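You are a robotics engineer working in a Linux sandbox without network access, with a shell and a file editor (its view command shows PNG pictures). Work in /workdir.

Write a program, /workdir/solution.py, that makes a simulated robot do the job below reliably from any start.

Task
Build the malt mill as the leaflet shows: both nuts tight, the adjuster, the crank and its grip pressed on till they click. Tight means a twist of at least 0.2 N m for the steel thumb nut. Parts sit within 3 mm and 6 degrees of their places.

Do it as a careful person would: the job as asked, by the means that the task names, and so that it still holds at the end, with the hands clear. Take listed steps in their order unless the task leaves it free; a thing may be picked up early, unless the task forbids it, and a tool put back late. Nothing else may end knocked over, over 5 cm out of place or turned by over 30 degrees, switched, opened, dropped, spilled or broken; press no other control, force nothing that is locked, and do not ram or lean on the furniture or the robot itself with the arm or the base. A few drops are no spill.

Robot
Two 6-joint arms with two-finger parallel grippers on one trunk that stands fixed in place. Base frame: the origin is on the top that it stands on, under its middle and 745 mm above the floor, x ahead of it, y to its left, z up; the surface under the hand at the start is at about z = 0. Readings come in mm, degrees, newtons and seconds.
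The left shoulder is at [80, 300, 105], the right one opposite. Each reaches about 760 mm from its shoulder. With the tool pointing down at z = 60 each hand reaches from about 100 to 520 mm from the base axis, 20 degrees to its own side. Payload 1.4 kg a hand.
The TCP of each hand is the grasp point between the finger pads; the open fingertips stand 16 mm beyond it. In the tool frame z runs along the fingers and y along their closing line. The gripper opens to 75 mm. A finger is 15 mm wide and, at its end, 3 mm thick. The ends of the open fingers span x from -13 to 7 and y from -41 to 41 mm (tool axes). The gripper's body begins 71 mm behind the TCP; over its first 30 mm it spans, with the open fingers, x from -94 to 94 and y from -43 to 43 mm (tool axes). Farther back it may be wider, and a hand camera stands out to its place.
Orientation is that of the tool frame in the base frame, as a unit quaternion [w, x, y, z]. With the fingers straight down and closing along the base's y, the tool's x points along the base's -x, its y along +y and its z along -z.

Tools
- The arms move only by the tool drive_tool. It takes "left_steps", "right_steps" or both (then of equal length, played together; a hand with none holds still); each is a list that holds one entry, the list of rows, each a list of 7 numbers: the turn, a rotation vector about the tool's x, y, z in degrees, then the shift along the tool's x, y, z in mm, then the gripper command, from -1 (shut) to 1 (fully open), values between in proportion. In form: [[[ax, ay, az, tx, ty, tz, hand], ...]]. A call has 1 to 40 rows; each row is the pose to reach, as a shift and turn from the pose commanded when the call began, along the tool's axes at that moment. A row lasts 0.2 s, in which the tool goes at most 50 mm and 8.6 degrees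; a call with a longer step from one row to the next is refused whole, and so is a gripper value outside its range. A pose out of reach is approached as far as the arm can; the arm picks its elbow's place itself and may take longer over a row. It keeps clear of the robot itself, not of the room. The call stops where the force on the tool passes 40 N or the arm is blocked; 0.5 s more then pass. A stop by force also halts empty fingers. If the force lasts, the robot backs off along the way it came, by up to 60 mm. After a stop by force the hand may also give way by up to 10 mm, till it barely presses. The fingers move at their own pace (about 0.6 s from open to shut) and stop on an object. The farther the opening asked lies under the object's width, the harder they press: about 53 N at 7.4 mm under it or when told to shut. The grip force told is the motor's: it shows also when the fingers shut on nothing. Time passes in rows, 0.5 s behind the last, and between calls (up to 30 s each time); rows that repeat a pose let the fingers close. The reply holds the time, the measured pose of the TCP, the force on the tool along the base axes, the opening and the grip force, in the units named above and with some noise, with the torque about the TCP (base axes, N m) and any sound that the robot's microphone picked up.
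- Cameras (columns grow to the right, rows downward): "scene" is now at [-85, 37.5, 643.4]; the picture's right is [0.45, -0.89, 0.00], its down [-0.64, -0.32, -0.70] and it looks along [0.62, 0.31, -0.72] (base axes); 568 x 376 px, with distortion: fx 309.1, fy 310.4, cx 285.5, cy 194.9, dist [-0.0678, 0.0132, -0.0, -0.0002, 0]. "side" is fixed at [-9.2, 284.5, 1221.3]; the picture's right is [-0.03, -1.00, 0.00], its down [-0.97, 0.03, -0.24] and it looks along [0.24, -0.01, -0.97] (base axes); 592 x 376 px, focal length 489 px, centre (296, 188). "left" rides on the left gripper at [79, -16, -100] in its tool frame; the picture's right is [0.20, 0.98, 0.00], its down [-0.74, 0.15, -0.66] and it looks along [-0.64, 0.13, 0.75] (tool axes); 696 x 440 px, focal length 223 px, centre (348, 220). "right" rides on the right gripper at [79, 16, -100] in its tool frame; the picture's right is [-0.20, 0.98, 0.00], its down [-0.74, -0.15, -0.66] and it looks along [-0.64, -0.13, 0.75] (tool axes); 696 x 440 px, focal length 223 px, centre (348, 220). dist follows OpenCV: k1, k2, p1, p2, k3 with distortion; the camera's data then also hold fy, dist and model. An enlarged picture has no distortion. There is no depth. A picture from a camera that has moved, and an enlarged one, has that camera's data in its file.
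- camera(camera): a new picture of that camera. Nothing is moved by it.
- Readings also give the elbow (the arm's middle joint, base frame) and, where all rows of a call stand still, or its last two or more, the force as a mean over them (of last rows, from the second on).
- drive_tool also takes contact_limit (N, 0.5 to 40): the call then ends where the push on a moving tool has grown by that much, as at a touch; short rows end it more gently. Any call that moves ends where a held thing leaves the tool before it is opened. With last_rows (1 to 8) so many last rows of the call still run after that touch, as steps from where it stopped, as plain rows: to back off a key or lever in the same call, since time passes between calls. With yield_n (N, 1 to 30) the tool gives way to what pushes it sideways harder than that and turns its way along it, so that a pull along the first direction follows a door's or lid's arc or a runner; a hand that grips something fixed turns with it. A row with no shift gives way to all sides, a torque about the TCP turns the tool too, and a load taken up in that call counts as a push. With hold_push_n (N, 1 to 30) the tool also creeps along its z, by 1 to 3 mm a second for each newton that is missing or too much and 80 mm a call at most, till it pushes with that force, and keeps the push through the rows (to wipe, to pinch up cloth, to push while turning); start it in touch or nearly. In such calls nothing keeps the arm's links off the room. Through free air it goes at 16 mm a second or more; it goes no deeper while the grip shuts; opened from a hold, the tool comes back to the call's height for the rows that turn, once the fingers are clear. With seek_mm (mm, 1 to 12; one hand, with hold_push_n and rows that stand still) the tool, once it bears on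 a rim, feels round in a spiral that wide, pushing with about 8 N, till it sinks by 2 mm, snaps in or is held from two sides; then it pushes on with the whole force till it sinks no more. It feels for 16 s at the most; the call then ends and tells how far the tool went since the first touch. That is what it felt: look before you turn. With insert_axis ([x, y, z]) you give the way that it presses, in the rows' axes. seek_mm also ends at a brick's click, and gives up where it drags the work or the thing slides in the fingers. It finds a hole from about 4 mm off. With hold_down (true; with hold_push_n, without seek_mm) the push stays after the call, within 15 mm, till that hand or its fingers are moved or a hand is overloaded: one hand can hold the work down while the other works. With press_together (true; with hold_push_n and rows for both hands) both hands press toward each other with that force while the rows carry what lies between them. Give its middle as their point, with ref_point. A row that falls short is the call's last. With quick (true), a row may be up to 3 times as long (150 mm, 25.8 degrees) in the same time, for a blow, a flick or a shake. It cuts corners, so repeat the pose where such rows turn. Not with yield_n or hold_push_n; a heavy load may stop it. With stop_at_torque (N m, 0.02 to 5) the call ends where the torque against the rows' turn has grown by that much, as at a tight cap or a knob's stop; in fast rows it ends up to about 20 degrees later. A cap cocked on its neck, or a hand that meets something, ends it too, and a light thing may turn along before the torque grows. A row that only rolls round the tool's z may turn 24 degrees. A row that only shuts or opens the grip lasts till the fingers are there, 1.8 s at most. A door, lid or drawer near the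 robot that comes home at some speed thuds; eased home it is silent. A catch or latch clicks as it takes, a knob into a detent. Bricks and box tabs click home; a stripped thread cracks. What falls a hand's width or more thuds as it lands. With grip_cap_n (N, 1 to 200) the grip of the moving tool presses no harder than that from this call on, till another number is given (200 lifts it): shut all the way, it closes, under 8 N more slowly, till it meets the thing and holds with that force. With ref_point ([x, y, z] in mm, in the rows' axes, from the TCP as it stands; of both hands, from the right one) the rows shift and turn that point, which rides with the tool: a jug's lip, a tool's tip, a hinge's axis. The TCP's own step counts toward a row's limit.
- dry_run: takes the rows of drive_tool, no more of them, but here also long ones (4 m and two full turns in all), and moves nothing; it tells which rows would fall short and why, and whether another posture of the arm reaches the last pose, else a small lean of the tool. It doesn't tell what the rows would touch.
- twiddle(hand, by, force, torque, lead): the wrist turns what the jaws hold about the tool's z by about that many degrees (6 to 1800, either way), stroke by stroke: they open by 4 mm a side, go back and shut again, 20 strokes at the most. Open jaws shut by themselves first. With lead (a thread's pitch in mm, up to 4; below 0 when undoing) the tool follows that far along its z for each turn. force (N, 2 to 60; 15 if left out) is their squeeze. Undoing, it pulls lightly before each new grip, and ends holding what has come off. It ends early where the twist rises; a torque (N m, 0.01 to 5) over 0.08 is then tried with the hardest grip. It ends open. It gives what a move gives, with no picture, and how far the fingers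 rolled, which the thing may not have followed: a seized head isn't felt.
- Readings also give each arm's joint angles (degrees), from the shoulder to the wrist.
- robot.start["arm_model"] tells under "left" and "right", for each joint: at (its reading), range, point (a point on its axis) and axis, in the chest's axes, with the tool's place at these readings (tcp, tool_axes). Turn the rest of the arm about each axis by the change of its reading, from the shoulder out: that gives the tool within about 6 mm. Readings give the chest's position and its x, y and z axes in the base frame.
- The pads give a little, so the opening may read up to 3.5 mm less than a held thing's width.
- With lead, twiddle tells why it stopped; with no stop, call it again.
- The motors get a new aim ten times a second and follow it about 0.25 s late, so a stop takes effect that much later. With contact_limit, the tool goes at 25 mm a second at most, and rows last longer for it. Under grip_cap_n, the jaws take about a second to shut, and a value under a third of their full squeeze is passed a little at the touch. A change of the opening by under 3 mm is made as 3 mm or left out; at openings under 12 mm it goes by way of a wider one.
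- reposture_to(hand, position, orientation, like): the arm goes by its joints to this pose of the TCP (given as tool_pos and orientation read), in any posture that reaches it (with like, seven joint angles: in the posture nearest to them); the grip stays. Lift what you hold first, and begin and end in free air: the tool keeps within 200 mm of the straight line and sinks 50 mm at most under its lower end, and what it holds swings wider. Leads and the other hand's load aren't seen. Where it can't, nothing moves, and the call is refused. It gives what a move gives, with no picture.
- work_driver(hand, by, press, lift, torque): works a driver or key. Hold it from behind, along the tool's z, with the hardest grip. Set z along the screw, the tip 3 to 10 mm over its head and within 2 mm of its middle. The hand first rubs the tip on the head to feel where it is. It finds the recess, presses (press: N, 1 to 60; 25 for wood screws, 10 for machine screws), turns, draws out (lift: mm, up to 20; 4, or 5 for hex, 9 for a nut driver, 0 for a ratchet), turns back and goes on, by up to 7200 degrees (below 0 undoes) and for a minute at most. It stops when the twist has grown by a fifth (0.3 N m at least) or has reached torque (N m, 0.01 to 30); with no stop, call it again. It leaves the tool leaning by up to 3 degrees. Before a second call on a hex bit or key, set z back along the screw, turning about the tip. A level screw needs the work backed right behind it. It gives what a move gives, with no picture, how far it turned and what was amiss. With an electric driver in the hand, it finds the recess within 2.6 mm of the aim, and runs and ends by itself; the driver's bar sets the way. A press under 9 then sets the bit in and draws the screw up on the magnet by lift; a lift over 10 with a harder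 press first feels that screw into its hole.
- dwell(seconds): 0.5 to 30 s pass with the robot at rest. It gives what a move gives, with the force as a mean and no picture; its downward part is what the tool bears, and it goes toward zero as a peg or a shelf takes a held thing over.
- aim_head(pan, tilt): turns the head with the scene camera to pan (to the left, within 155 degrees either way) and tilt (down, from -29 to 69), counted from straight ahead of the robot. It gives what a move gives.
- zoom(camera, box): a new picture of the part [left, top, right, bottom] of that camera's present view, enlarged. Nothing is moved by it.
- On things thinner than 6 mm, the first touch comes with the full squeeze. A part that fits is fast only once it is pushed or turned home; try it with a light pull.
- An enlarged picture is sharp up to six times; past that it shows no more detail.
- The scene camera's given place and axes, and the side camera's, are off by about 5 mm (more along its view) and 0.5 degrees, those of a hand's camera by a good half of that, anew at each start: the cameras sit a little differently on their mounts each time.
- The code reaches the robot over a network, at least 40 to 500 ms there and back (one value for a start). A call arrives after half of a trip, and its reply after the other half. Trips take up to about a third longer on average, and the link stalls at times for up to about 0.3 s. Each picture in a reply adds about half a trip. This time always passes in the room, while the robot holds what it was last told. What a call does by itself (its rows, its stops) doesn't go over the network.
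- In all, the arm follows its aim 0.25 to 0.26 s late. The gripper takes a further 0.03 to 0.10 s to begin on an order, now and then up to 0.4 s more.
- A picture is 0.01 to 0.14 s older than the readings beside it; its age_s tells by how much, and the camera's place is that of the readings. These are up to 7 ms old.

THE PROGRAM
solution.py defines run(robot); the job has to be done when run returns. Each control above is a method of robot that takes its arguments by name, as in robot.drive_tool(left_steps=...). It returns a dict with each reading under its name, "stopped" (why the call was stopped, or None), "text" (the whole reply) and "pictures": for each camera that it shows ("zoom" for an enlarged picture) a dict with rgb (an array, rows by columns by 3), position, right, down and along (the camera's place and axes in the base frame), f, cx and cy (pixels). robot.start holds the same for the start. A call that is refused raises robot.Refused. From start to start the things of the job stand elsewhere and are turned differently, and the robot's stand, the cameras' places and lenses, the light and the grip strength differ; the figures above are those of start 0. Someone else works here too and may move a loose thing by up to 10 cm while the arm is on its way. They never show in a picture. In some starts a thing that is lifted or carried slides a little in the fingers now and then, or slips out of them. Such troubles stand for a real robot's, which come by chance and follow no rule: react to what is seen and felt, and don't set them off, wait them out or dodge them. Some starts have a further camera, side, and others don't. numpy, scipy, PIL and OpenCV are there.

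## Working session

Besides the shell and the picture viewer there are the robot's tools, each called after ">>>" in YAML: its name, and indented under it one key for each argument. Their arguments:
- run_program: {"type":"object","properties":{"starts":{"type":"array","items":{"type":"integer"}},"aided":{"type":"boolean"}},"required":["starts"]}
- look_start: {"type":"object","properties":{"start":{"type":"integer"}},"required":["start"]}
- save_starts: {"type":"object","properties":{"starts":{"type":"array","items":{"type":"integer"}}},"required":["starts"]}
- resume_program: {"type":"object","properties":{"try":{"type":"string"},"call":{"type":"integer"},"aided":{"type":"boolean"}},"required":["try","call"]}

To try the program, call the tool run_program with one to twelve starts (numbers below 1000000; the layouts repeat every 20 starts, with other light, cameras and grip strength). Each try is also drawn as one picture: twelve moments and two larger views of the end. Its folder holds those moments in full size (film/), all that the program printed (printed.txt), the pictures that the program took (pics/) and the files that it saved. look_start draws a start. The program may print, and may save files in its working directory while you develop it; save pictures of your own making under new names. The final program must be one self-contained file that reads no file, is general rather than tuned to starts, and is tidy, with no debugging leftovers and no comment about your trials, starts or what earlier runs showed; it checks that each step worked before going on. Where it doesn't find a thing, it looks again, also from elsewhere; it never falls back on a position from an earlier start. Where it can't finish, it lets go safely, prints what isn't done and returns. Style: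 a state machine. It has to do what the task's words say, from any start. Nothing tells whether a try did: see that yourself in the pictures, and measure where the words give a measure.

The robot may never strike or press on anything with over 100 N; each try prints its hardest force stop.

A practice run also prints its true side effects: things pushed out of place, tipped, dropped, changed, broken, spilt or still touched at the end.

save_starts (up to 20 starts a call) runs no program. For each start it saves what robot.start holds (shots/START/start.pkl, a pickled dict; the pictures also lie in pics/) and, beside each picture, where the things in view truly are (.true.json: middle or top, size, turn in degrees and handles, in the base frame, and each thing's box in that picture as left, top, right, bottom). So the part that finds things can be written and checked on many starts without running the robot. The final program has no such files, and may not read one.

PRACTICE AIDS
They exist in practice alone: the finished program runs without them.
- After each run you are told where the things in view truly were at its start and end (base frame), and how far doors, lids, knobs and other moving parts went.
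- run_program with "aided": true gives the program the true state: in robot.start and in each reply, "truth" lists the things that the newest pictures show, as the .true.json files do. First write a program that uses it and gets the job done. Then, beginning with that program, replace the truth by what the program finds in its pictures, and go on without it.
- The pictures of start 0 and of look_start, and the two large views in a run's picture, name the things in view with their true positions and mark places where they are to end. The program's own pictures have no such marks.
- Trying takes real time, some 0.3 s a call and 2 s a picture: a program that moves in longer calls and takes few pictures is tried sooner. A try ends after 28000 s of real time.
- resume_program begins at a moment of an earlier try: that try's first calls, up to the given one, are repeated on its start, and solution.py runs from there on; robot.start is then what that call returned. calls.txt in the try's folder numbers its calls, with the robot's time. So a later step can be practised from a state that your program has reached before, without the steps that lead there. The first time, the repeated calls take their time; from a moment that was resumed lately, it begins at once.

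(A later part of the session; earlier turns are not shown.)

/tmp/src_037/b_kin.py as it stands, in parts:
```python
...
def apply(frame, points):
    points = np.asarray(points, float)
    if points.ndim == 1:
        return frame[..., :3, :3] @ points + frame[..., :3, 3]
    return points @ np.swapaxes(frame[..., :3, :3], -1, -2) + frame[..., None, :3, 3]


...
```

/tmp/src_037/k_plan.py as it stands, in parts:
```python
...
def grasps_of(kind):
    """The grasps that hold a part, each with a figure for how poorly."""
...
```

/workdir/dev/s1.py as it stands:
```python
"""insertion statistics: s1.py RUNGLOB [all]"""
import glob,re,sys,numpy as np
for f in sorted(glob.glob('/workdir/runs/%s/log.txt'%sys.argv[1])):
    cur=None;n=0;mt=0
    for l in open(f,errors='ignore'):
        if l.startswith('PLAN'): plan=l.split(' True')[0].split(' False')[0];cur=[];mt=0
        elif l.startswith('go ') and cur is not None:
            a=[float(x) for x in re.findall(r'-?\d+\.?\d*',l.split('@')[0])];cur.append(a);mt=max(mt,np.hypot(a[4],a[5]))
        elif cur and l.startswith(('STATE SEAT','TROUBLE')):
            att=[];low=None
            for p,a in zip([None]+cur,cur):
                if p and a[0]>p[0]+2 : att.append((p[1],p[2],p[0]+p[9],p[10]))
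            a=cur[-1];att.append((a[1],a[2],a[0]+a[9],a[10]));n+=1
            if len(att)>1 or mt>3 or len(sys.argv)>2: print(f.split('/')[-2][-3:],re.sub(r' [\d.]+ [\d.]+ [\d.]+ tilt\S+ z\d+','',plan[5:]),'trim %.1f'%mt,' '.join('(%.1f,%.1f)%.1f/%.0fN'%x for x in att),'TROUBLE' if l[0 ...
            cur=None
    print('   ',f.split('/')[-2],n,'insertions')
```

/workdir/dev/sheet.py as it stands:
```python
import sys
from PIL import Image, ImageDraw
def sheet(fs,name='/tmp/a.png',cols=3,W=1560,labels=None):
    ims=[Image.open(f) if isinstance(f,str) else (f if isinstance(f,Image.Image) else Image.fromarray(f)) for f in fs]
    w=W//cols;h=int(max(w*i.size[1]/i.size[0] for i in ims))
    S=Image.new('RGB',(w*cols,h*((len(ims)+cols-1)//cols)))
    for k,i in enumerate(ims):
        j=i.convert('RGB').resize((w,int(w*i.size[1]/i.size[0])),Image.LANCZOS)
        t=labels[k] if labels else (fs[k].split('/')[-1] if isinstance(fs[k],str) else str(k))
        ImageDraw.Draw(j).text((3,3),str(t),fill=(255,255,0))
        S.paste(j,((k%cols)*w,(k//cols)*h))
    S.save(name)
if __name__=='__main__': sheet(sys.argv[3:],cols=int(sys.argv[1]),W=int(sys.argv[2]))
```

>>> run_program:
  starts: [607,609,610,611,613,618,619,600]

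```text
start 607: the program ran to its end; ended at 2276 s after 1160 calls; force stops 0; side effects: none; picture: runs/037_start607/film.png
truly, at the start (base frame, mm): bronze bush middle [234.0, 468.0, 20.0], turned -127.0 degrees; bronze bush middle [394.0, 711.0, 8.0], turned 47.0 degrees; bronze bush middle [394.0, 526.0, 20.0], turned 22.0 degrees; bronze bush middle [217.0, 335.0, 20.0], turned 28.0 degrees; long drive roller middle [521.0, 484.0, 28.0], turned -24.0 degrees; short idler roller middle [430.0, 735.0, 16.0], turned -30.0 degrees; white thrust ring middle [345.0, 559.0, 17.0], turned -17.0 degrees; black spacer tube middle [470.0, 150.0, 59.0], turned -90.0 degrees; white thrust ring middle [278.0, 677.0, 17.0], turned 82.0 degrees; black spacer tube middle [470.0, 80.0, 59.0], turned -90.0 degrees; red end plate middle [460.0, 320.0, 27.0], turned -90.0 degrees; steel thumb nut middle [278.0, 164.0, 20.0], turned 71.0 degrees; steel thumb nut middle [278.0, 81.0, 20.0], turned -36.0 degrees; yellow gap adjuster middle [312.0, 40.0, 20.0], turned 90.0 degrees; green crank middle [394.0, 155.0, 23.0], turned 122.0 degrees; wooden crank grip middle [150.0, 121.0, 12.0], turned -46.0 degrees
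truly, at the end (base frame, mm): bronze bush middle [316.0, 304.0, 144.0], turned -165.0 degrees; bronze bush middle [316.0, 336.0, 41.0], turned 97.0 degrees; bronze bush middle [316.0, 337.0, 144.0], turned -12.0 degrees; bronze bush middle [315.0, 304.0, 41.0], turned 96.0 degrees; long drive roller middle [316.0, 337.0, 106.0], turned -92.0 degrees; short idler roller middle [315.0, 304.0, 100.0], turned 125.0 degrees; white thrust ring middle [315.0, 337.0, 130.0], turned -33.0 degrees; black spacer tube middle [315.0, 260.0, 88.0], turned -53.0 degrees; white thrust ring middle [316.0, 304.0, 130.0], turned 5.0 degrees; black spacer tube middle [316.0, 380.0, 88.0], turned -111.0 degrees; red end plate middle [315.0, 320.0, 140.0], turned -91.0 degrees; steel thumb nut middle [315.0, 260.0, 153.0], turned 52.0 degrees; steel thumb nut middle [315.0, 380.0, 153.0], turned -127.0 degrees; yellow gap adjuster middle [315.0, 304.0, 163.0], turned 121.0 degrees; green crank middle [316.0, 388.0, 194.0], turned -91.0 degrees; wooden crank grip middle [317.0, 438.0, 223.0], turned 162.0 degrees
The mill is built.

start 609: the program ran to its end; ended at 2276 s after 1117 calls; force stops 0; side effects: none; picture: runs/037_start609/film.png
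truly, at the start (base frame, mm): bronze bush middle [339.0, 636.0, 20.0], turned -32.0 degrees; bronze bush middle [268.0, 458.0, 20.0], turned -150.0 degrees; bronze bush middle [418.0, 603.0, 20.0], turned -22.0 degrees; bronze bush middle [429.0, 497.0, 20.0], turned 64.0 degrees; long drive roller middle [509.0, 481.0, 28.0], turned 3.0 degrees; short idler roller middle [481.0, 639.0, 28.0], turned 60.0 degrees; white thrust ring middle [292.0, 698.0, 11.0], turned 63.0 degrees; black spacer tube middle [470.0, 150.0, 59.0], turned -90.0 degrees; white thrust ring middle [335.0, 471.0, 17.0], turned -2.0 degrees; black spacer tube middle [470.0, 80.0, 59.0], turned -90.0 degrees; red end plate middle [460.0, 320.0, 27.0], turned -90.0 degrees; steel thumb nut middle [279.0, 152.0, 20.0], turned 178.0 degrees; steel thumb nut middle [282.0, 99.0, 20.0], turned -22.0 degrees; yellow gap adjuster middle [444.0, 27.0, 20.0], turned 89.0 degrees; green crank middle [366.0, 155.0, 23.0], turned -141.0 degrees; wooden crank grip middle [485.0, -38.0, 24.0], turned -72.0 degrees
truly, at the end (base frame, mm): bronze bush middle [315.0, 337.0, 41.0], turned -11.0 degrees; bronze bush middle [315.0, 304.0, 41.0], turned -94.0 degrees; bronze bush middle [314.0, 304.0, 144.0], turned -26.0 degrees; bronze bush middle [315.0, 338.0, 144.0], turned 67.0 degrees; long drive roller middle [315.0, 338.0, 107.0], turned -177.0 degrees; short idler roller middle [315.0, 304.0, 100.0], turned 136.0 degrees; white thrust ring middle [315.0, 303.0, 130.0], turned 19.0 degrees; black spacer tube middle [315.0, 380.0, 88.0], turned -92.0 degrees; white thrust ring middle [315.0, 338.0, 130.0], turned 5.0 degrees; black spacer tube middle [314.0, 260.0, 88.0], turned -48.0 degrees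; red end plate middle [314.0, 321.0, 140.0], turned -90.0 degrees; steel thumb nut middle [315.0, 380.0, 153.0], turned 69.0 degrees; steel thumb nut middle [314.0, 260.0, 153.0], turned -46.0 degrees; yellow gap adjuster middle [315.0, 304.0, 163.0], turned -113.0 degrees; green crank middle [315.0, 389.0, 194.0], turned -90.0 degrees; wooden crank grip middle [315.0, 440.0, 222.0], turned 151.0 degrees
The mill is built.

start 610: the program ran to its end; ended at 2475 s after 1226 calls; force stops 0; side effects: none; picture: runs/037_start610/film.png
truly, at the start (base frame, mm): bronze bush middle [262.0, 579.0, 20.0], turned -107.0 degrees; bronze bush middle [368.0, 609.0, 20.0], turned 24.0 degrees; bronze bush middle [232.0, 260.0, 20.0], turned -46.0 degrees; bronze bush middle [238.0, 651.0, 20.0], turned 30.0 degrees; long drive roller middle [482.0, 434.0, 28.0], turned 68.0 degrees; short idler roller middle [363.0, 518.0, 28.0], turned -91.0 degrees; white thrust ring middle [418.0, 674.0, 17.0], turned 139.0 degrees; black spacer tube middle [470.0, 150.0, 59.0], turned -90.0 degrees; white thrust ring middle [382.0, 465.0, 17.0], turned 146.0 degrees; black spacer tube middle [470.0, 80.0, 59.0], turned -90.0 degrees; red end plate middle [460.0, 320.0, 27.0], turned -90.0 degrees; steel thumb nut middle [337.0, 135.0, 20.0], turned 179.0 degrees; steel thumb nut middle [255.0, 135.0, 20.0], turned -15.0 degrees; yellow gap adjuster middle [314.0, 55.0, 20.0], turned -65.0 degrees; green crank middle [413.0, 95.0, 23.0], turned -80.0 degrees; wooden crank grip middle [151.0, 38.0, 11.0], turned 54.0 degrees
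truly, at the end (base frame, mm): bronze bush middle [315.0, 303.0, 144.0], turned -153.0 degrees; bronze bush middle [315.0, 336.0, 144.0], turned -23.0 degrees; bronze bush middle [315.0, 303.0, 41.0], turned 83.0 degrees; bronze bush middle [316.0, 335.0, 41.0], turned -160.0 degrees; long drive roller middle [316.0, 336.0, 106.0], turned 128.0 degrees; short idler roller middle [315.0, 303.0, 100.0], turned 144.0 degrees; white thrust ring middle [316.0, 337.0, 130.0], turned 93.0 degrees; black spacer tube middle [315.0, 380.0, 88.0], turned -105.0 degrees; white thrust ring middle [315.0, 303.0, 130.0], turned 26.0 degrees; black spacer tube middle [315.0, 260.0, 88.0], turned -54.0 degrees; red end plate middle [315.0, 319.0, 140.0], turned -90.0 degrees; steel thumb nut middle [315.0, 380.0, 153.0], turned 59.0 degrees; steel thumb nut middle [315.0, 260.0, 153.0], turned -127.0 degrees; yellow gap adjuster middle [315.0, 303.0, 163.0], turned -42.0 degrees; green crank middle [316.0, 388.0, 194.0], turned -90.0 degrees; wooden crank grip middle [316.0, 438.0, 223.0], turned -128.0 degrees
step 13: stopped in row 6 (left hand): the held thing left the tool; the commanded pose is now the measured one
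step 15: stopped in row 19 (left hand): the held thing left the tool; the commanded pose is now the measured one
step 15: stopped in row 30 (left hand): the held thing left the tool; the commanded pose is now the measured one
step 16: stopped in row 11 (left hand): the held thing left the tool; the commanded pose is now the measured one
The mill is built.

start 611: the program ran to its end; ended at 2417 s after 1250 calls; force stops 0; side effects: none; picture: runs/037_start611/film.png
truly, at the start (base frame, mm): bronze bush middle [250.0, 732.0, 8.0], turned -157.0 degrees; bronze bush middle [182.0, 707.0, 8.0], turned 98.0 degrees; bronze bush middle [345.0, 659.0, 20.0], turned 121.0 degrees; bronze bush middle [412.0, 470.0, 20.0], turned 10.0 degrees; long drive roller middle [438.0, 697.0, 72.0], turned 13.0 degrees; short idler roller middle [469.0, 455.0, 28.0], turned -80.0 degrees; white thrust ring middle [241.0, 526.0, 17.0], turned -14.0 degrees; black spacer tube middle [470.0, 150.0, 59.0], turned -90.0 degrees; white thrust ring middle [319.0, 522.0, 17.0], turned -8.0 degrees; black spacer tube middle [470.0, 80.0, 59.0], turned -90.0 degrees; red end plate middle [460.0, 320.0, 27.0], turned -90.0 degrees; steel thumb nut middle [362.0, 158.0, 20.0], turned -10.0 degrees; steel thumb nut middle [412.0, 3.0, 20.0], turned -17.0 degrees; yellow gap adjuster middle [300.0, 160.0, 20.0], turned -86.0 degrees; green crank middle [382.0, 79.0, 23.0], turned 12.0 degrees; wooden crank grip middle [180.0, -5.0, 17.0], turned -75.0 degrees
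truly, at the end (base frame, mm): bronze bush middle [315.0, 305.0, 41.0], turned -68.0 degrees; bronze bush middle [316.0, 305.0, 144.0], turned 9.0 degrees; bronze bush middle [316.0, 336.0, 41.0], turned -68.0 degrees; bronze bush middle [316.0, 338.0, 144.0], turned 67.0 degrees; long drive roller middle [316.0, 338.0, 107.0], turned -2.0 degrees; short idler roller middle [315.0, 304.0, 100.0], turned -142.0 degrees; white thrust ring middle [316.0, 305.0, 130.0], turned 62.0 degrees; black spacer tube middle [315.0, 261.0, 88.0], turned -49.0 degrees; white thrust ring middle [316.0, 338.0, 130.0], turned -26.0 degrees; black spacer tube middle [315.0, 380.0, 88.0], turned -86.0 degrees; red end plate middle [315.0, 321.0, 140.0], turned -90.0 degrees; steel thumb nut middle [316.0, 380.0, 153.0], turned -24.0 degrees; steel thumb nut middle [315.0, 260.0, 153.0], turned -37.0 degrees; yellow gap adjuster middle [315.0, 304.0, 163.0], turned -45.0 degrees; green crank middle [316.0, 390.0, 194.0], turned -90.0 degrees; wooden crank grip middle [316.0, 441.0, 221.0], turned -19.0 degrees
step 10: stopped in row 6 (left hand): the held thing left the tool; the commanded pose is now the measured one
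The mill is built.

start 613: the program ran to its end; ended at 2708 s after 1270 calls; force stops 0; side effects: none; picture: runs/037_start613/film.png
truly, at the start (base frame, mm): bronze bush middle [187.0, 712.0, 8.0], turned -150.0 degrees; bronze bush middle [298.0, 471.0, 20.0], turned 97.0 degrees; bronze bush middle [230.0, 281.0, 20.0], turned -156.0 degrees; bronze bush middle [246.0, 678.0, 20.0], turned -101.0 degrees; long drive roller middle [446.0, 641.0, 30.0], turned -105.0 degrees; short idler roller middle [502.0, 658.0, 28.0], turned 61.0 degrees; white thrust ring middle [323.0, 676.0, 17.0], turned 35.0 degrees; black spacer tube middle [470.0, 150.0, 59.0], turned -90.0 degrees; white thrust ring middle [390.0, 715.0, 5.0], turned 151.0 degrees; black spacer tube middle [470.0, 80.0, 59.0], turned -90.0 degrees; red end plate middle [460.0, 320.0, 27.0], turned -90.0 degrees; steel thumb nut middle [416.0, 108.0, 20.0], turned 163.0 degrees; steel thumb nut middle [295.0, 122.0, 20.0], turned 104.0 degrees; yellow gap adjuster middle [422.0, 51.0, 20.0], turned 13.0 degrees; green crank middle [370.0, 80.0, 46.0], turned 90.0 degrees; wooden crank grip middle [208.0, 122.0, 23.0], turned -3.0 degrees
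truly, at the end (base frame, mm): bronze bush middle [315.0, 304.0, 41.0], turned 90.0 degrees; bronze bush middle [314.0, 303.0, 144.0], turned 118.0 degrees; bronze bush middle [315.0, 337.0, 41.0], turned -133.0 degrees; bronze bush middle [315.0, 338.0, 144.0], turned -158.0 degrees; long drive roller middle [314.0, 337.0, 106.0], turned 140.0 degrees; short idler roller middle [314.0, 304.0, 100.0], turned 22.0 degrees; white thrust ring middle [314.0, 338.0, 130.0], turned 18.0 degrees; black spacer tube middle [314.0, 260.0, 88.0], turned -66.0 degrees; white thrust ring middle [315.0, 303.0, 130.0], turned 37.0 degrees; black spacer tube middle [314.0, 380.0, 88.0], turned -102.0 degrees; red end plate middle [314.0, 320.0, 140.0], turned -90.0 degrees; steel thumb nut middle [315.0, 260.0, 153.0], turned -88.0 degrees; steel thumb nut middle [315.0, 380.0, 153.0], turned -22.0 degrees; yellow gap adjuster middle [314.0, 304.0, 163.0], turned 172.0 degrees; green crank middle [315.0, 388.0, 194.0], turned -91.0 degrees; wooden crank grip middle [316.0, 439.0, 223.0], turned 180.0 degrees
step 1: stopped in row 12 (left hand): the held thing left the tool; the commanded pose is now the measured one
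step 11: the fingers do not hold the part
step 11: the bush is not where it was
step 11: the bush is gone from its place
The mill is built.

start 618: the program ran to its end; ended at 2239 s after 1128 calls; force stops 0; side effects: none; picture: runs/037_start618/film.png
truly, at the start (base frame, mm): bronze bush middle [390.0, 643.0, 20.0], turned -168.0 degrees; bronze bush middle [266.0, 636.0, 20.0], turned 113.0 degrees; bronze bush middle [411.0, 470.0, 20.0], turned 96.0 degrees; bronze bush middle [312.0, 665.0, 20.0], turned -147.0 degrees; long drive roller middle [475.0, 441.0, 28.0], turned -75.0 degrees; short idler roller middle [501.0, 627.0, 28.0], turned -145.0 degrees; white thrust ring middle [158.0, 738.0, 5.0], turned 102.0 degrees; black spacer tube middle [470.0, 150.0, 59.0], turned -90.0 degrees; white thrust ring middle [358.0, 484.0, 17.0], turned 2.0 degrees; black spacer tube middle [470.0, 80.0, 59.0], turned -90.0 degrees; red end plate middle [460.0, 320.0, 27.0], turned -90.0 degrees; steel thumb nut middle [271.0, 172.0, 20.0], turned 46.0 degrees; steel thumb nut middle [275.0, 74.0, 20.0], turned -104.0 degrees; yellow gap adjuster middle [326.0, 184.0, 20.0], turned -59.0 degrees; green crank middle [360.0, 116.0, 23.0], turned -154.0 degrees; wooden crank grip middle [489.0, -90.0, 12.0], turned -117.0 degrees
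truly, at the end (base frame, mm): bronze bush middle [315.0, 336.0, 41.0], turned -133.0 degrees; bronze bush middle [315.0, 304.0, 41.0], turned -7.0 degrees; bronze bush middle [315.0, 304.0, 144.0], turned 96.0 degrees; bronze bush middle [315.0, 337.0, 144.0], turned 157.0 degrees; long drive roller middle [315.0, 337.0, 106.0], turned 171.0 degrees; short idler roller middle [315.0, 304.0, 100.0], turned 136.0 degrees; white thrust ring middle [315.0, 304.0, 130.0], turned -22.0 degrees; black spacer tube middle [314.0, 259.0, 88.0], turned -90.0 degrees; white thrust ring middle [315.0, 338.0, 130.0], turned -28.0 degrees; black spacer tube middle [315.0, 379.0, 88.0], turned -107.0 degrees; red end plate middle [315.0, 320.0, 140.0], turned -91.0 degrees; steel thumb nut middle [315.0, 260.0, 153.0], turned 23.0 degrees; steel thumb nut middle [315.0, 380.0, 153.0], turned 149.0 degrees; yellow gap adjuster middle [315.0, 304.0, 163.0], turned -51.0 degrees; green crank middle [316.0, 388.0, 194.0], turned -91.0 degrees; wooden crank grip middle [317.0, 439.0, 222.0], turned -176.0 degrees
The mill is built.

start 619: the program ran to its end; ended at 2226 s after 1154 calls; force stops 0; side effects: none; picture: runs/037_start619/film.png
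truly, at the start (base frame, mm): bronze bush middle [393.0, 624.0, 20.0], turned -15.0 degrees; bronze bush middle [284.0, 721.0, 8.0], turned -106.0 degrees; bronze bush middle [413.0, 546.0, 20.0], turned 137.0 degrees; bronze bush middle [297.0, 627.0, 20.0], turned 157.0 degrees; long drive roller middle [460.0, 443.0, 28.0], turned -125.0 degrees; short idler roller middle [488.0, 641.0, 28.0], turned 28.0 degrees; white thrust ring middle [232.0, 505.0, 17.0], turned 126.0 degrees; black spacer tube middle [470.0, 150.0, 59.0], turned -90.0 degrees; white thrust ring middle [402.0, 494.0, 17.0], turned -84.0 degrees; black spacer tube middle [470.0, 80.0, 59.0], turned -90.0 degrees; red end plate middle [460.0, 320.0, 27.0], turned -90.0 degrees; steel thumb nut middle [275.0, 47.0, 20.0], turned 32.0 degrees; steel thumb nut middle [420.0, 137.0, 20.0], turned -94.0 degrees; yellow gap adjuster middle [336.0, 183.0, 20.0], turned 129.0 degrees; green crank middle [335.0, 60.0, 23.0], turned 76.0 degrees; wooden crank grip middle [501.0, 201.0, 24.0], turned -91.0 degrees
truly, at the end (base frame, mm): bronze bush middle [315.0, 337.0, 144.0], turned -68.0 degrees; bronze bush middle [316.0, 303.0, 41.0], turned -19.0 degrees; bronze bush middle [315.0, 303.0, 144.0], turned 118.0 degrees; bronze bush middle [315.0, 336.0, 41.0], turned -26.0 degrees; long drive roller middle [315.0, 336.0, 106.0], turned 164.0 degrees; short idler roller middle [315.0, 303.0, 100.0], turned 48.0 degrees; white thrust ring middle [315.0, 337.0, 130.0], turned 7.0 degrees; black spacer tube middle [315.0, 260.0, 88.0], turned -48.0 degrees; white thrust ring middle [315.0, 303.0, 130.0], turned -116.0 degrees; black spacer tube middle [316.0, 380.0, 88.0], turned -98.0 degrees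; red end plate middle [315.0, 320.0, 140.0], turned -90.0 degrees; steel thumb nut middle [315.0, 380.0, 153.0], turned -59.0 degrees; steel thumb nut middle [315.0, 260.0, 153.0], turned 16.0 degrees; yellow gap adjuster middle [315.0, 303.0, 163.0], turned 143.0 degrees; green crank middle [314.0, 388.0, 194.0], turned -90.0 degrees; wooden crank grip middle [314.0, 438.0, 222.0], turned 148.0 degrees
The mill is built.

start 600: the program ran to its end; ended at 2931 s after 1523 calls; force stops 0; side effects: none; picture: runs/037_start600/film.png
truly, at the start (base frame, mm): bronze bush middle [223.0, 427.0, 20.0], turned -158.0 degrees; bronze bush middle [282.0, 721.0, 8.0], turned 109.0 degrees; bronze bush middle [157.0, 257.0, 8.0], turned -17.0 degrees; bronze bush middle [346.0, 723.0, 8.0], turned 170.0 degrees; long drive roller middle [510.0, 682.0, 28.0], turned 155.0 degrees; short idler roller middle [441.0, 705.0, 66.0], turned -70.0 degrees; white thrust ring middle [212.0, 591.0, 17.0], turned -49.0 degrees; black spacer tube middle [470.0, 150.0, 59.0], turned -90.0 degrees; white thrust ring middle [394.0, 576.0, 17.0], turned -33.0 degrees; black spacer tube middle [470.0, 80.0, 59.0], turned -90.0 degrees; red end plate middle [460.0, 320.0, 27.0], turned -90.0 degrees; steel thumb nut middle [315.0, 142.0, 20.0], turned -142.0 degrees; steel thumb nut middle [416.0, 3.0, 20.0], turned 116.0 degrees; yellow gap adjuster middle [280.0, 96.0, 20.0], turned -120.0 degrees; green crank middle [385.0, 152.0, 23.0], turned 121.0 degrees; wooden crank grip middle [210.0, 152.0, 23.0], turned -42.0 degrees
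truly, at the end (base frame, mm): bronze bush middle [316.0, 337.0, 144.0], turned -158.0 degrees; bronze bush middle [316.0, 303.0, 144.0], turned -70.0 degrees; bronze bush middle [316.0, 336.0, 41.0], turned 34.0 degrees; bronze bush middle [316.0, 304.0, 41.0], turned -125.0 degrees; long drive roller middle [316.0, 336.0, 106.0], turned 173.0 degrees; short idler roller middle [316.0, 303.0, 100.0], turned -85.0 degrees; white thrust ring middle [317.0, 304.0, 130.0], turned -96.0 degrees; black spacer tube middle [316.0, 379.0, 88.0], turned -87.0 degrees; white thrust ring middle [317.0, 336.0, 130.0], turned -120.0 degrees; black spacer tube middle [315.0, 260.0, 88.0], turned -49.0 degrees; red end plate middle [315.0, 319.0, 140.0], turned -91.0 degrees; steel thumb nut middle [316.0, 380.0, 153.0], turned 93.0 degrees; steel thumb nut middle [315.0, 260.0, 153.0], turned 86.0 degrees; yellow gap adjuster middle [316.0, 303.0, 163.0], turned -84.0 degrees; green crank middle [317.0, 388.0, 194.0], turned -91.0 degrees; wooden crank grip middle [318.0, 438.0, 223.0], turned 174.0 degrees
step 9: stopped in row 5 (left hand): the held thing left the tool; the commanded pose is now the measured one
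step 10: stopped in row 7 (left hand): the held thing left the tool; the commanded pose is now the measured one
step 10: stopped in row 6 (left hand): the held thing left the tool; the commanded pose is now the measured one
step 11: the fingers do not hold the part
step 11: the fingers do not hold the part
The mill is built.
```

```bash
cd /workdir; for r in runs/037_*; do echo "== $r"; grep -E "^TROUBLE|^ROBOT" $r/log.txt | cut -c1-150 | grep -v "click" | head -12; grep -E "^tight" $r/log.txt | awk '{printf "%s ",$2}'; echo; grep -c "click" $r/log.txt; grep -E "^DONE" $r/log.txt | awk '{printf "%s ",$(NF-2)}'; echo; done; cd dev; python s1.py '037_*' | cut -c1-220
```

```text
== runs/037_start600
ROBOT drive_tool stopped in row 5 (left hand): the held thing left the tool; the commanded pose is now the measured one @489
TROUBLE 8 INSERT Trouble('stopped in row 5 (left hand): the held thing left the tool; the commanded pose is now the measured one')  @489
ROBOT drive_tool stopped in row 7 (left hand): the held thing left the tool; the commanded pose is now the measured one @587
TROUBLE 9 INSERT Trouble('stopped in row 7 (left hand): the held thing left the tool; the commanded pose is now the measured one')  @587
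ROBOT drive_tool stopped in row 6 (left hand): the held thing left the tool; the commanded pose is now the measured one @623
TROUBLE 9 GRASP Trouble('stopped in row 6 (left hand): the held thing left the tool; the commanded pose is now the measured one')  @623
TROUBLE 10 GRASP Trouble('the fingers do not hold the part')  @755
TROUBLE 10 GRASP Trouble('the fingers do not hold the part')  @777
ROBOT drive_tool heard: snap @1311
ROBOT drive_tool heard: snap @1432
ROBOT drive_tool heard: snap @1480
0.29 0.27 0.31 
0
0.12 -0.41 0.24 1.02 0.87 -0.48 -0.55 -0.38 0.46 0.20 0.32 -0.89 -0.18 0.63 2.09 1.17 
== runs/037_start607
ROBOT drive_tool heard: snap @988
ROBOT drive_tool heard: snap @1098
ROBOT drive_tool heard: snap @1140
0.40 0.29 
0
-0.03 -0.35 0.12 0.24 -0.90 -0.76 -0.23 -0.37 0.15 0.28 0.31 0.33 0.05 0.66 1.44 1.61 
== runs/037_start609
ROBOT drive_tool heard: snap @947
ROBOT drive_tool heard: snap @1059
ROBOT drive_tool heard: snap @1101
0.29 0.35 
0
0.24 0.74 0.54 0.10 -0.13 0.57 -0.79 -0.25 0.36 1.17 0.45 -1.23 0.09 0.08 1.62 0.64 
== runs/037_start610
ROBOT drive_tool stopped in row 6 (left hand): the held thing left the tool; the commanded pose is now the measured one @717
TROUBLE 12 INSERT Trouble('stopped in row 6 (left hand): the held thing left the tool; the commanded pose is now the measured one')  @717
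ROBOT drive_tool heard: snap @934
ROBOT drive_tool heard: thud / stopped in row 19 (left hand): the held thing left the tool; the commanded pose is now the measured one @963
TROUBLE 14 PUT_DOWN Trouble('stopped in row 19 (left hand): the held thing left the tool; the commanded pose is now the measured one')  @963
ROBOT drive_tool stopped in row 30 (left hand): the held thing left the tool; the commanded pose is now the measured one @1002
TROUBLE 14 PUT_DOWN Trouble('stopped in row 30 (left hand): the held thing left the tool; the commanded pose is now the measured one')  @1002
ROBOT drive_tool heard: snap @1119
ROBOT drive_tool heard: thud / stopped in row 11 (left hand): the held thing left the tool; the commanded pose is now the measured one @1147
TROUBLE 15 INSERT Trouble('stopped in row 11 (left hand): the held thing left the tool; the commanded pose is now the measured one')  @1147
ROBOT drive_tool heard: snap @1206
0.36 0.30 
0
0.81 0.05 -0.27 0.50 1.11 -0.14 -0.33 -0.25 -0.04 0.82 0.75 -0.97 -1.40 0.53 1.38 0.43 
== runs/037_start611
ROBOT drive_tool stopped in row 6 (left hand): the held thing left the tool; the commanded pose is now the measured one @556
TROUBLE 9 INSERT Trouble('stopped in row 6 (left hand): the held thing left the tool; the commanded pose is now the measured one')  @556
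ROBOT drive_tool heard: snap @1049
ROBOT drive_tool heard: snap @1159
ROBOT drive_tool heard: snap @1211
0.31 0.30 
0
0.30 -1.08 0.98 0.12 0.06 0.66 -0.33 -0.48 0.28 0.34 0.43 -0.80 0.23 0.64 1.67 -0.14 
== runs/037_start613
ROBOT drive_tool heard: thud / stopped in row 12 (left hand): the held thing left the tool; the commanded pose is now the measured one @130
TROUBLE 0 INSERT Trouble('stopped in row 12 (left hand): the held thing left the tool; the commanded pose is now the measured one')  @130
TROUBLE 10 GRASP Trouble('the fingers do not hold the part')  @602
TROUBLE 10 GRASP Trouble('the bush is not where it was')  @616
TROUBLE 10 INSPECT Trouble('the bush is gone from its place')  @627
ROBOT drive_tool heard: snap @1121
ROBOT drive_tool heard: snap @1206
ROBOT drive_tool heard: snap @1251
0.29 0.31 
0
0.27 -0.66 0.68 -0.32 -0.73 -0.40 -0.23 -0.75 -0.14 0.19 -0.23 -0.99 0.14 0.96 1.17 0.91 
== runs/037_start618
ROBOT drive_tool heard: snap @955
ROBOT drive_tool heard: snap @1058
ROBOT drive_tool heard: snap @1112
0.31 0.39 
0
0.86 1.33 0.35 -0.31 -0.30 -0.01 -0.30 -0.65 0.26 0.72 0.47 -0.71 -0.69 0.06 1.35 1.26 
== runs/037_start619
ROBOT drive_tool heard: snap @986
ROBOT drive_tool heard: snap @1095
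ROBOT drive_tool heard: snap @1140
0.34 0.35 
0
0.76 0.35 -0.12 0.19 0.60 0.30 -0.35 -0.21 0.29 0.42 0.83 -1.32 -0.15 0.80 1.32 0.51 
600 0 bush tilt0/150 z60 trim 0.9 (0.0,0.0)8.8/6N (0.0,0.0)-0.3/3N 
600 8 end plate tilt-10/-90 z145 trim 1.3 (0.0,0.0)5.1/4N (0.0,0.0)4.7/4N (0.0,0.0)-1.0/1N 
600 11 nut tilt30/-29 z174 trim 2.5 (0.0,0.0)17.4/4N (0.0,0.0)6.3/1N 
    037_start600 16 insertions
607 0 bush tilt-50/-149 z57 trim 1.1 (0.0,0.0)7.7/4N (0.0,0.0)8.7/2N (0.0,0.0)2.9/6N 
607 2 long roller tilt-80/-136 z135 trim 4.9 (0.0,0.0)1.5/-3N 
607 10 bush tilt-10/-173 z164 trim 0.9 (0.0,0.0)29.3/6N (0.0,0.0)29.7/4N (0.0,0.0)-0.9/4N 
    037_start607 16 insertions
    037_start609 16 insertions
    037_start610 16 insertions
611 2 long roller tilt-49/-150 z100 trim 3.4 (0.0,0.0)0.4/-2N 
611 6 tube tilt-49/161 z112 trim 0.9 (0.0,0.0)122.4/3N (0.0,0.0)122.3/3N (0.0,0.0)0.4/3N 
    037_start611 16 insertions
    037_start613 16 insertions
    037_start618 16 insertions
619 8 end plate tilt10/89 z145 trim 1.1 (0.0,0.0)23.0/5N (0.0,0.0)8.4/4N (0.0,0.0)0.8/2N 
619 10 bush tilt-10/-174 z163 trim 1.0 (0.0,0.0)30.3/6N (0.0,0.0)30.2/5N (0.0,0.0)30.2/5N (-1.5,-0.1)30.2/5N (1.5,0.1)0.6/2N 
    037_start619 16 insertions
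```

View /workdir/runs/037_start611/film.png

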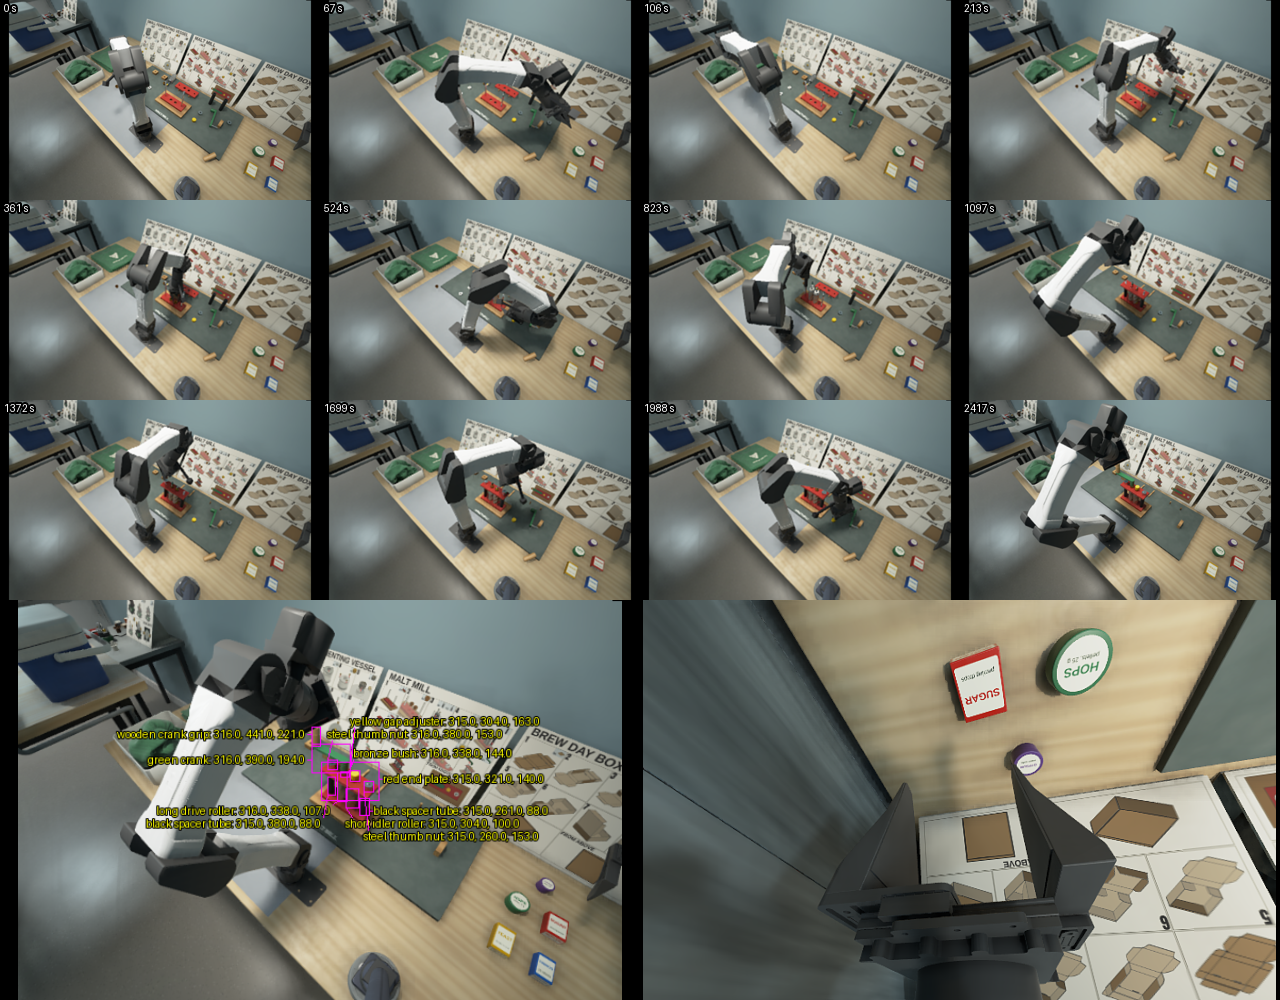

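```bash
cd /workdir; grep -E "^tight" runs/037_start6{00,09,13}/log.txt | cut -c1-200; grep -E "^stroke " runs/037_start600/log.txt | sed -n '5,8p' | cut -c1-150; grep -n -B2 -A8 "def twist" src/h_arm.py; echo; for s in 600 613; do awk '/^DONE 9/{p=1} p{print} /^DONE 10/{exit}' runs/037_start$s/log.txt | grep -vE "^(go|STATE|offset|sway|press|mill|search|gauge|near)" | cut -c1-130; echo; done
```

```text
runs/037_start600/log.txt:tight 0.29 0.21 0.26 0.35 0.27 @1039
runs/037_start600/log.txt:tight 0.27 -0.03 0.03 0.02 0.10 0.10 0.16 0.17 0.29 0.26 0.27 0.29 0.23 0.19 0.09 0.01 0.14 0.23 0.31 0.25 0.26 0.17 0.07 -0.04 0.17 0.26 0.21 0.18 0.14 0.18 0.11 0.07 0.05 @
runs/037_start600/log.txt:tight 0.31 0.04 0.15 0.27 0.24 0.34 0.23 0.15 0.14 0.08 0.10 0.12 0.28 0.34 0.30 @1270
runs/037_start609/log.txt:tight 0.29 0.07 0.05 0.11 0.17 0.20 0.23 0.33 0.32 @739
runs/037_start609/log.txt:tight 0.35 0.05 0.06 0.03 0.01 0.03 0.02 0.03 0.00 0.02 0.06 0.11 0.12 0.17 0.21 0.26 0.37 0.41 @909
runs/037_start613/log.txt:tight 0.29 -0.01 -0.03 -0.02 0.03 0.06 0.06 0.15 0.17 0.18 0.13 0.18 0.24 0.31 0.33 @907
runs/037_start613/log.txt:tight 0.31 0.36 0.30 0.26 @1081
stroke 4 5.76 0.04 [ 0.1 -1.9 2. ] [ 0.4 -1.6 0.5] 22.80 53.00 @948
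stroke 5 5.28 0.01 [ 0.3 -0.9 1.5] [-0.3 -0.2 0.5] 22.40 53.00 @954
stroke 6 5.00 -0.02 [-0.1 -1.3 2.7] [-0. -0.9 0.2] 22.40 53.00 @963
stroke 7 4.51 0.02 [-0.3 -0.2 3.6] [ 0.2 -1.  0.1] 22.80 52.70 @970
39-
40-    @property
41:    def twist(self):
42-        """The torque on the tool about the upright through the TCP."""
43-        return self.reply["left_wrist_torque"][2]
44-
45-    def call(self, control, **arguments):
46-        try:
47-            return getattr(self.robot, control)(**arguments)
48-        except self.robot.Refused as refusal:
49-            self.astray = True

DONE 9 bush 0.20 1430.90 @734
study bush bush 0.93 [ 0.4  0.5 174.  0.  -0.  1. ] #215 #216 @739
PLAN 10 bush 58.06 16 26 tilt30/-6 z24 tilt-45/180 z36 False (0, 0) @739
sight bush 0.62 0.61 [ 0.  0.  0. -0.  0.4 -0.4] #217 @742
sight bush 0.57 0.58 [ 0.  0.  0.  0.2 0.4 -0.2] #218 @745
sight bush 0.58 0.59 [ 0.  0.  0. -0.  0.2 -0. ] #219 @750
sight bush 0.58 0.59 [-0.  0. -0. -0.7 0.9 -0.2] #220 @754
miss 0.76 [-0.  0.3 -0.3] 25.80 @754
shut 19.40 53.20 [-0.1 0.3 -0.1] @755
TROUBLE 10 GRASP Trouble('the fingers do not hold the part')  @755
study bush bush 0.93 [ -0.1  0.7 -176.9  0.1  -0.5  -0.4] #223 #224 @767
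PLAN 10 bush 58.31 16 26 tilt29/-3 z23 tilt-45/180 z36 False (0, 0) @767
sight bush 0.60 0.60 [-0. -0. -0.  0.1 -0.2 0.1] #225 @769
sight bush 0.57 0.57 [-0. -0.  0. -0. -0.3 -0. ] #226 @773
sight bush 0.57 0.57 [-0.  0.  0.  0.1 -0.5 0. ] #227 @776
miss 0.82 [-0.2 0.6 -0.1] 26.20 @776
shut 19.40 53.30 [ 0.8 1. -1.2] @777
TROUBLE 10 GRASP Trouble('the fingers do not hold the part')  @777
study bush bush 0.87 [ -0.7  0.9 -176.9  1.2  0.5  1.9] #230 #231 @789
PLAN 10 bush 57.96 16 26 tilt29/-12 z25 tilt-45/180 z36 False (0, 0) @789
sight bush 0.56 0.56 [ 0.  0. -0.  0.3 1. -0.3] #232 @791
sight bush 0.56 0.55 [ 0. -0. -0.  0.1 1.1 -0.9] #233 @796
sight bush 0.57 0.57 [-0. -0.  0. -0.4 1. -0.9] #234 @801
sight bush 0.56 0.56 [-0. -0.  0. -0.3 0.9 -0.8] #235 @805
miss 0.62 [ 0.5 -0.6 -0.2] 26.60 @805
shut 14.40 52.70 [0.8 0.1 2.6] @806
lifted [ 0.7 -1.5 -0.9] [-0.5 0.2 0. ] @808
held 0.28/0.58/0.58 [-0.2 1. -0.  1.8 0.2 2.7] 14.40 #236 @809
held 0.57/0.58/0.58 [ 0.1 -0.3 0.  0.2 -0. -0.3] 14.40 #237 @811
down [-0.7 0.1 1.4] 0.80 @813
study bush bush 0.83 [ 3.5 -31.2  4.5 -7.6 -2.8 -8.4] #238 #239 @821
PLAN 10 bush 30.85 22 32 tilt26/-165 z34 tilt-50/-137 z160 True (0, 0) @821
sight bush 0.50 0.49 [-0. -1.4 0.4 0.2 -0.3 -0.7] #240 @823
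sight bush 0.49 0.47 [-0. -1.5 0.4 0.3 -0. -0.7] #241 @827
sight bush 0.44 0.39 [ 0.1 -1.5 0.2 0.4 -0.1 -0.7] #242 @830
miss 0.53 [-0.3 -0.3 -0.1] 32.30 @830
shut 20.90 53.10 [-0.7 0.7 -0.1] @831
lifted [-1.1 1. -4.4] [-0.4 0.7 -0.4] @833
held 0.53/0.52/0.52 [ 0.1 -0.3 -0.2 -0.6 0.4 0.4] 20.90 #243 @834
held 0.50/0.46/0.40 [-0.3 -0.6 0.3 0.2 0.1 0. ] 19.80 #244 @836
held 0.51/0.54/0.55 [-0.1 0.  0.1 1.1 -0.2 -1.4] 19.80 #245 #246 @839
DONE 10 bush 0.32 1731.90 @856

DONE 9 bush 0.19 1230.60 @588
study bush bush 0.96 [ 1.1 0.2 0.2 0.5 -0.7 0.6] #183 #184 @593
PLAN 10 bush 58.48 16 26 tilt30/-73 z35 tilt-45/180 z36 False (0, 0) @593
sight bush 0.68 0.69 [-0.  0.1 -0. -1.3 0.3 -0.6] #185 @595
sight bush 0.63 0.64 [-0.  0.1 0. -0.9 -0.2 -0.5] #186 @598
sight bush 0.64 0.65 [ 0.  0.1 0. -0.6 0.9 0. ] #187 @601
miss 1.58 [ 0.4 -0.1 -0.4] 26.30 @601
shut 19.20 54.10 [-0.1 -1. -1. ] @602
TROUBLE 10 GRASP Trouble('the fingers do not hold the part')  @602
study bush bush 0.98 [-0.2 0.3 -3. -0.2 -1.2 0.1] #190 #191 @614
PLAN 10 bush 69.61 16 26 tilt29/128 z36 tilt-45/180 z36 False (0, 0) @614
sight bush 0.04 0.04 [-0. -0. -0. -0.1 -0.8 -0. ] #192 @616
TROUBLE 10 GRASP Trouble('the bush is not where it was')  @616
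study bush bush -0.39 [-80.7 -23.9 -28.1 -20.7 -2.3  5.7] #195 #196 @627
TROUBLE 10 INSPECT Trouble('the bush is gone from its place')  @627
found [('bush', np.float64(1.01), [427.0, 399.0, 19.0])] @644
missing [] @644
study bush bush 1.02 [  3.1  -0.9 -180.   0.1  -0.5  -0.1] #199 #200 @649
PLAN 10 bush 64.78 16 26 tilt30/-59 z34 tilt-45/-120 z36 False (0, 0) @649
sight bush 0.70 0.71 [ 0.  0.1 0. -0.5 -0.2 -0.3] #201 @651
sight bush 0.65 0.66 [ 0.  0.1 0. -0.2 0.2 -0.1] #202 @654
sight bush 0.61 0.63 [ 0.  0.1 0. -0.4 0.6 -0. ] #203 @656
miss 0.28 [-0.1 0.2 0.3] 25.90 @656
shut 14.40 53.70 [ 0.4 -0.1 2. ] @657
lifted [ 0.2 -1.2 -4.3] [-0.1 -0.3 -1.1] @659
held 0.66/0.67/0.67 [ 0.4 0.2 0.2 0.3 -0.1 1.1] 14.40 #204 @660
held 0.60/0.59/0.59 [ 0.3 0.7 0.1 0.3 -0. -0.4] 14.40 #205 @662
down [-0.2 -1.4 2. ] 0.40 @664
study bush bush 0.89 [ 7.8 -17.1  5.1 -1.  -2.5 -5.4] #206 #207 @672
PLAN 10 bush 47.64 22 32 tilt0/-116 z35 tilt0/-29 z36 False (0, 0) @672
sight bush 0.47 0.48 [ 1.3 -0.7 0.  0.3 -0.2 -0.5] #208 @674
sight bush 0.41 0.42 [-0.7 0.3 0.2 0.9 0.2 -0.1] #209 @679
sight bush 0.44 0.45 [-0.6 0.3 0.4 0.2 0.  0.2] #210 @683
miss 1.35 [ 0.3 -0.8 -0.2] 32.60 @683
shut 19.60 54.20 [ 0.3 -0.3 0.6] @684
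lifted [ 0.6 0.3 -4.3] [ 0.8 -0.9 0.8] @686
held 0.46/0.49/0.49 [ 0.  0.7 -0.1 -0.4 -0.1 0.9] 19.60 #211 @687
held 0.50/0.50/0.50 [-0.  0.3 -0.1 -0.3 0.1 0.5] 19.60 #212 @689
down [ 0.4 -1.4 2.2] -0.50 @691
study bush bush 0.87 [ 5.9 -2.8 1.  1.4 -1.5 -0.8] #213 #214 @699
PLAN 10 bush 30.32 22 32 tilt40/-34 z33 tilt-49/-126 z160 True (0, 0) @699
sight bush 0.52 0.51 [-0.1 -0.2 -1.1 -1.4 1. -0.1] #215 @701
sight bush 0.49 0.50 [-0.1 -0.2 -1.1 -1.3 0.7 -0.2] #216 @706
sight bush 0.43 0.43 [-0.2 -0.3 -1.2 -1.1 0.8 -0. ] #217 @709
miss 1.08 [ 0.7 -0.8 -0.1] 31.40 @709
shut 19.60 54.00 [ 1.6 -1.  0.4] @710
lifted [ 1. -2. -2.8] [ 0.4 -1.1 -1.3] @712
held 0.30/0.54/0.57 [ -0.3 -11.7  0.3 -6.4  0.1  7.5] 19.60 #218 @713
lifted [ 1.5 -1.1 -2.3] [ 0.3 0.5 -0.3] @714
held 0.56/0.56/0.61 [-0.1 0.  0.1 -0. -0.  0. ] 19.60 #219 @715
replanned [ -0.1 -11.6  0.3 -2.3 -0.1  5.1] 12.92 @715
held 0.60/0.60/0.62 [ 0.1 0. -0.1 -0. -0.  0. ] 19.60 #220 @717
held 0.52/0.54/0.56 [-0.  0.1 -0. -0.2 0.1 0.2] 19.60 #221 #222 @720
DONE 10 bush -0.23 1635.20 @740
```

```bash
cd /workdir; ls runs | head -12; for r in runs/00[1-5]*; do echo $r $(ls $r/pics | grep -c zoom); done; ls runs/001*/pics | grep png | head -20; cd dev; python - <<'E'
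from lib import *
for g in grasps_of(BUSH):
    t=round(float(np.degrees(np.arctan2(g.frame[0,2],-g.frame[2,2]))))
    if g.width<20 and abs(t) in (150,):
        tip=apply(g.frame,[[-6,0,16],[6,0,16]]);print(t,g.frame[:3,3],tip[:,[0,2]].ravel(),'%.1f'%g.flaw)
print(FINGER_BALLS[:14])
E
```

```text
002_start1
003_start0
004_start0
006_start0
007_start0
007_start24
008_start0
009_start0
010_start3
011_start3
012_start0
012_start12
runs/002_start1 0
runs/003_start0 0
runs/004_start0 18
150 [-6.5   0.   -8.26] [-3.7  8.6  6.7  2.6] 5.5
-150 [ 6.5   0.   -8.26] [-6.7  2.6  3.7  8.6] 5.5
[[ -5.62   1.5   14.5    1.5 ]
 [ -1.75   1.5   14.5    1.5 ]
 [  2.12   1.5   14.5    1.5 ]
 [  6.     1.5   14.5    1.5 ]
 [ -8.6    1.9   10.     1.9 ]
 [ -5.05   1.9   10.     1.9 ]
 [ -1.5    1.9   10.     1.9 ]
 [  2.05   1.9   10.     1.9 ]
 [  5.6    1.9   10.     1.9 ]
 [-11.9    2.35   5.     2.35]
 [ -7.64   2.35   5.     2.35]
 [ -3.38   2.35   5.     2.35]
 [  0.89   2.35   5.     2.35]
 [  5.15   2.35   5.     2.35]]ls: cannot access 'runs/001*/pics': No such file or directory
```

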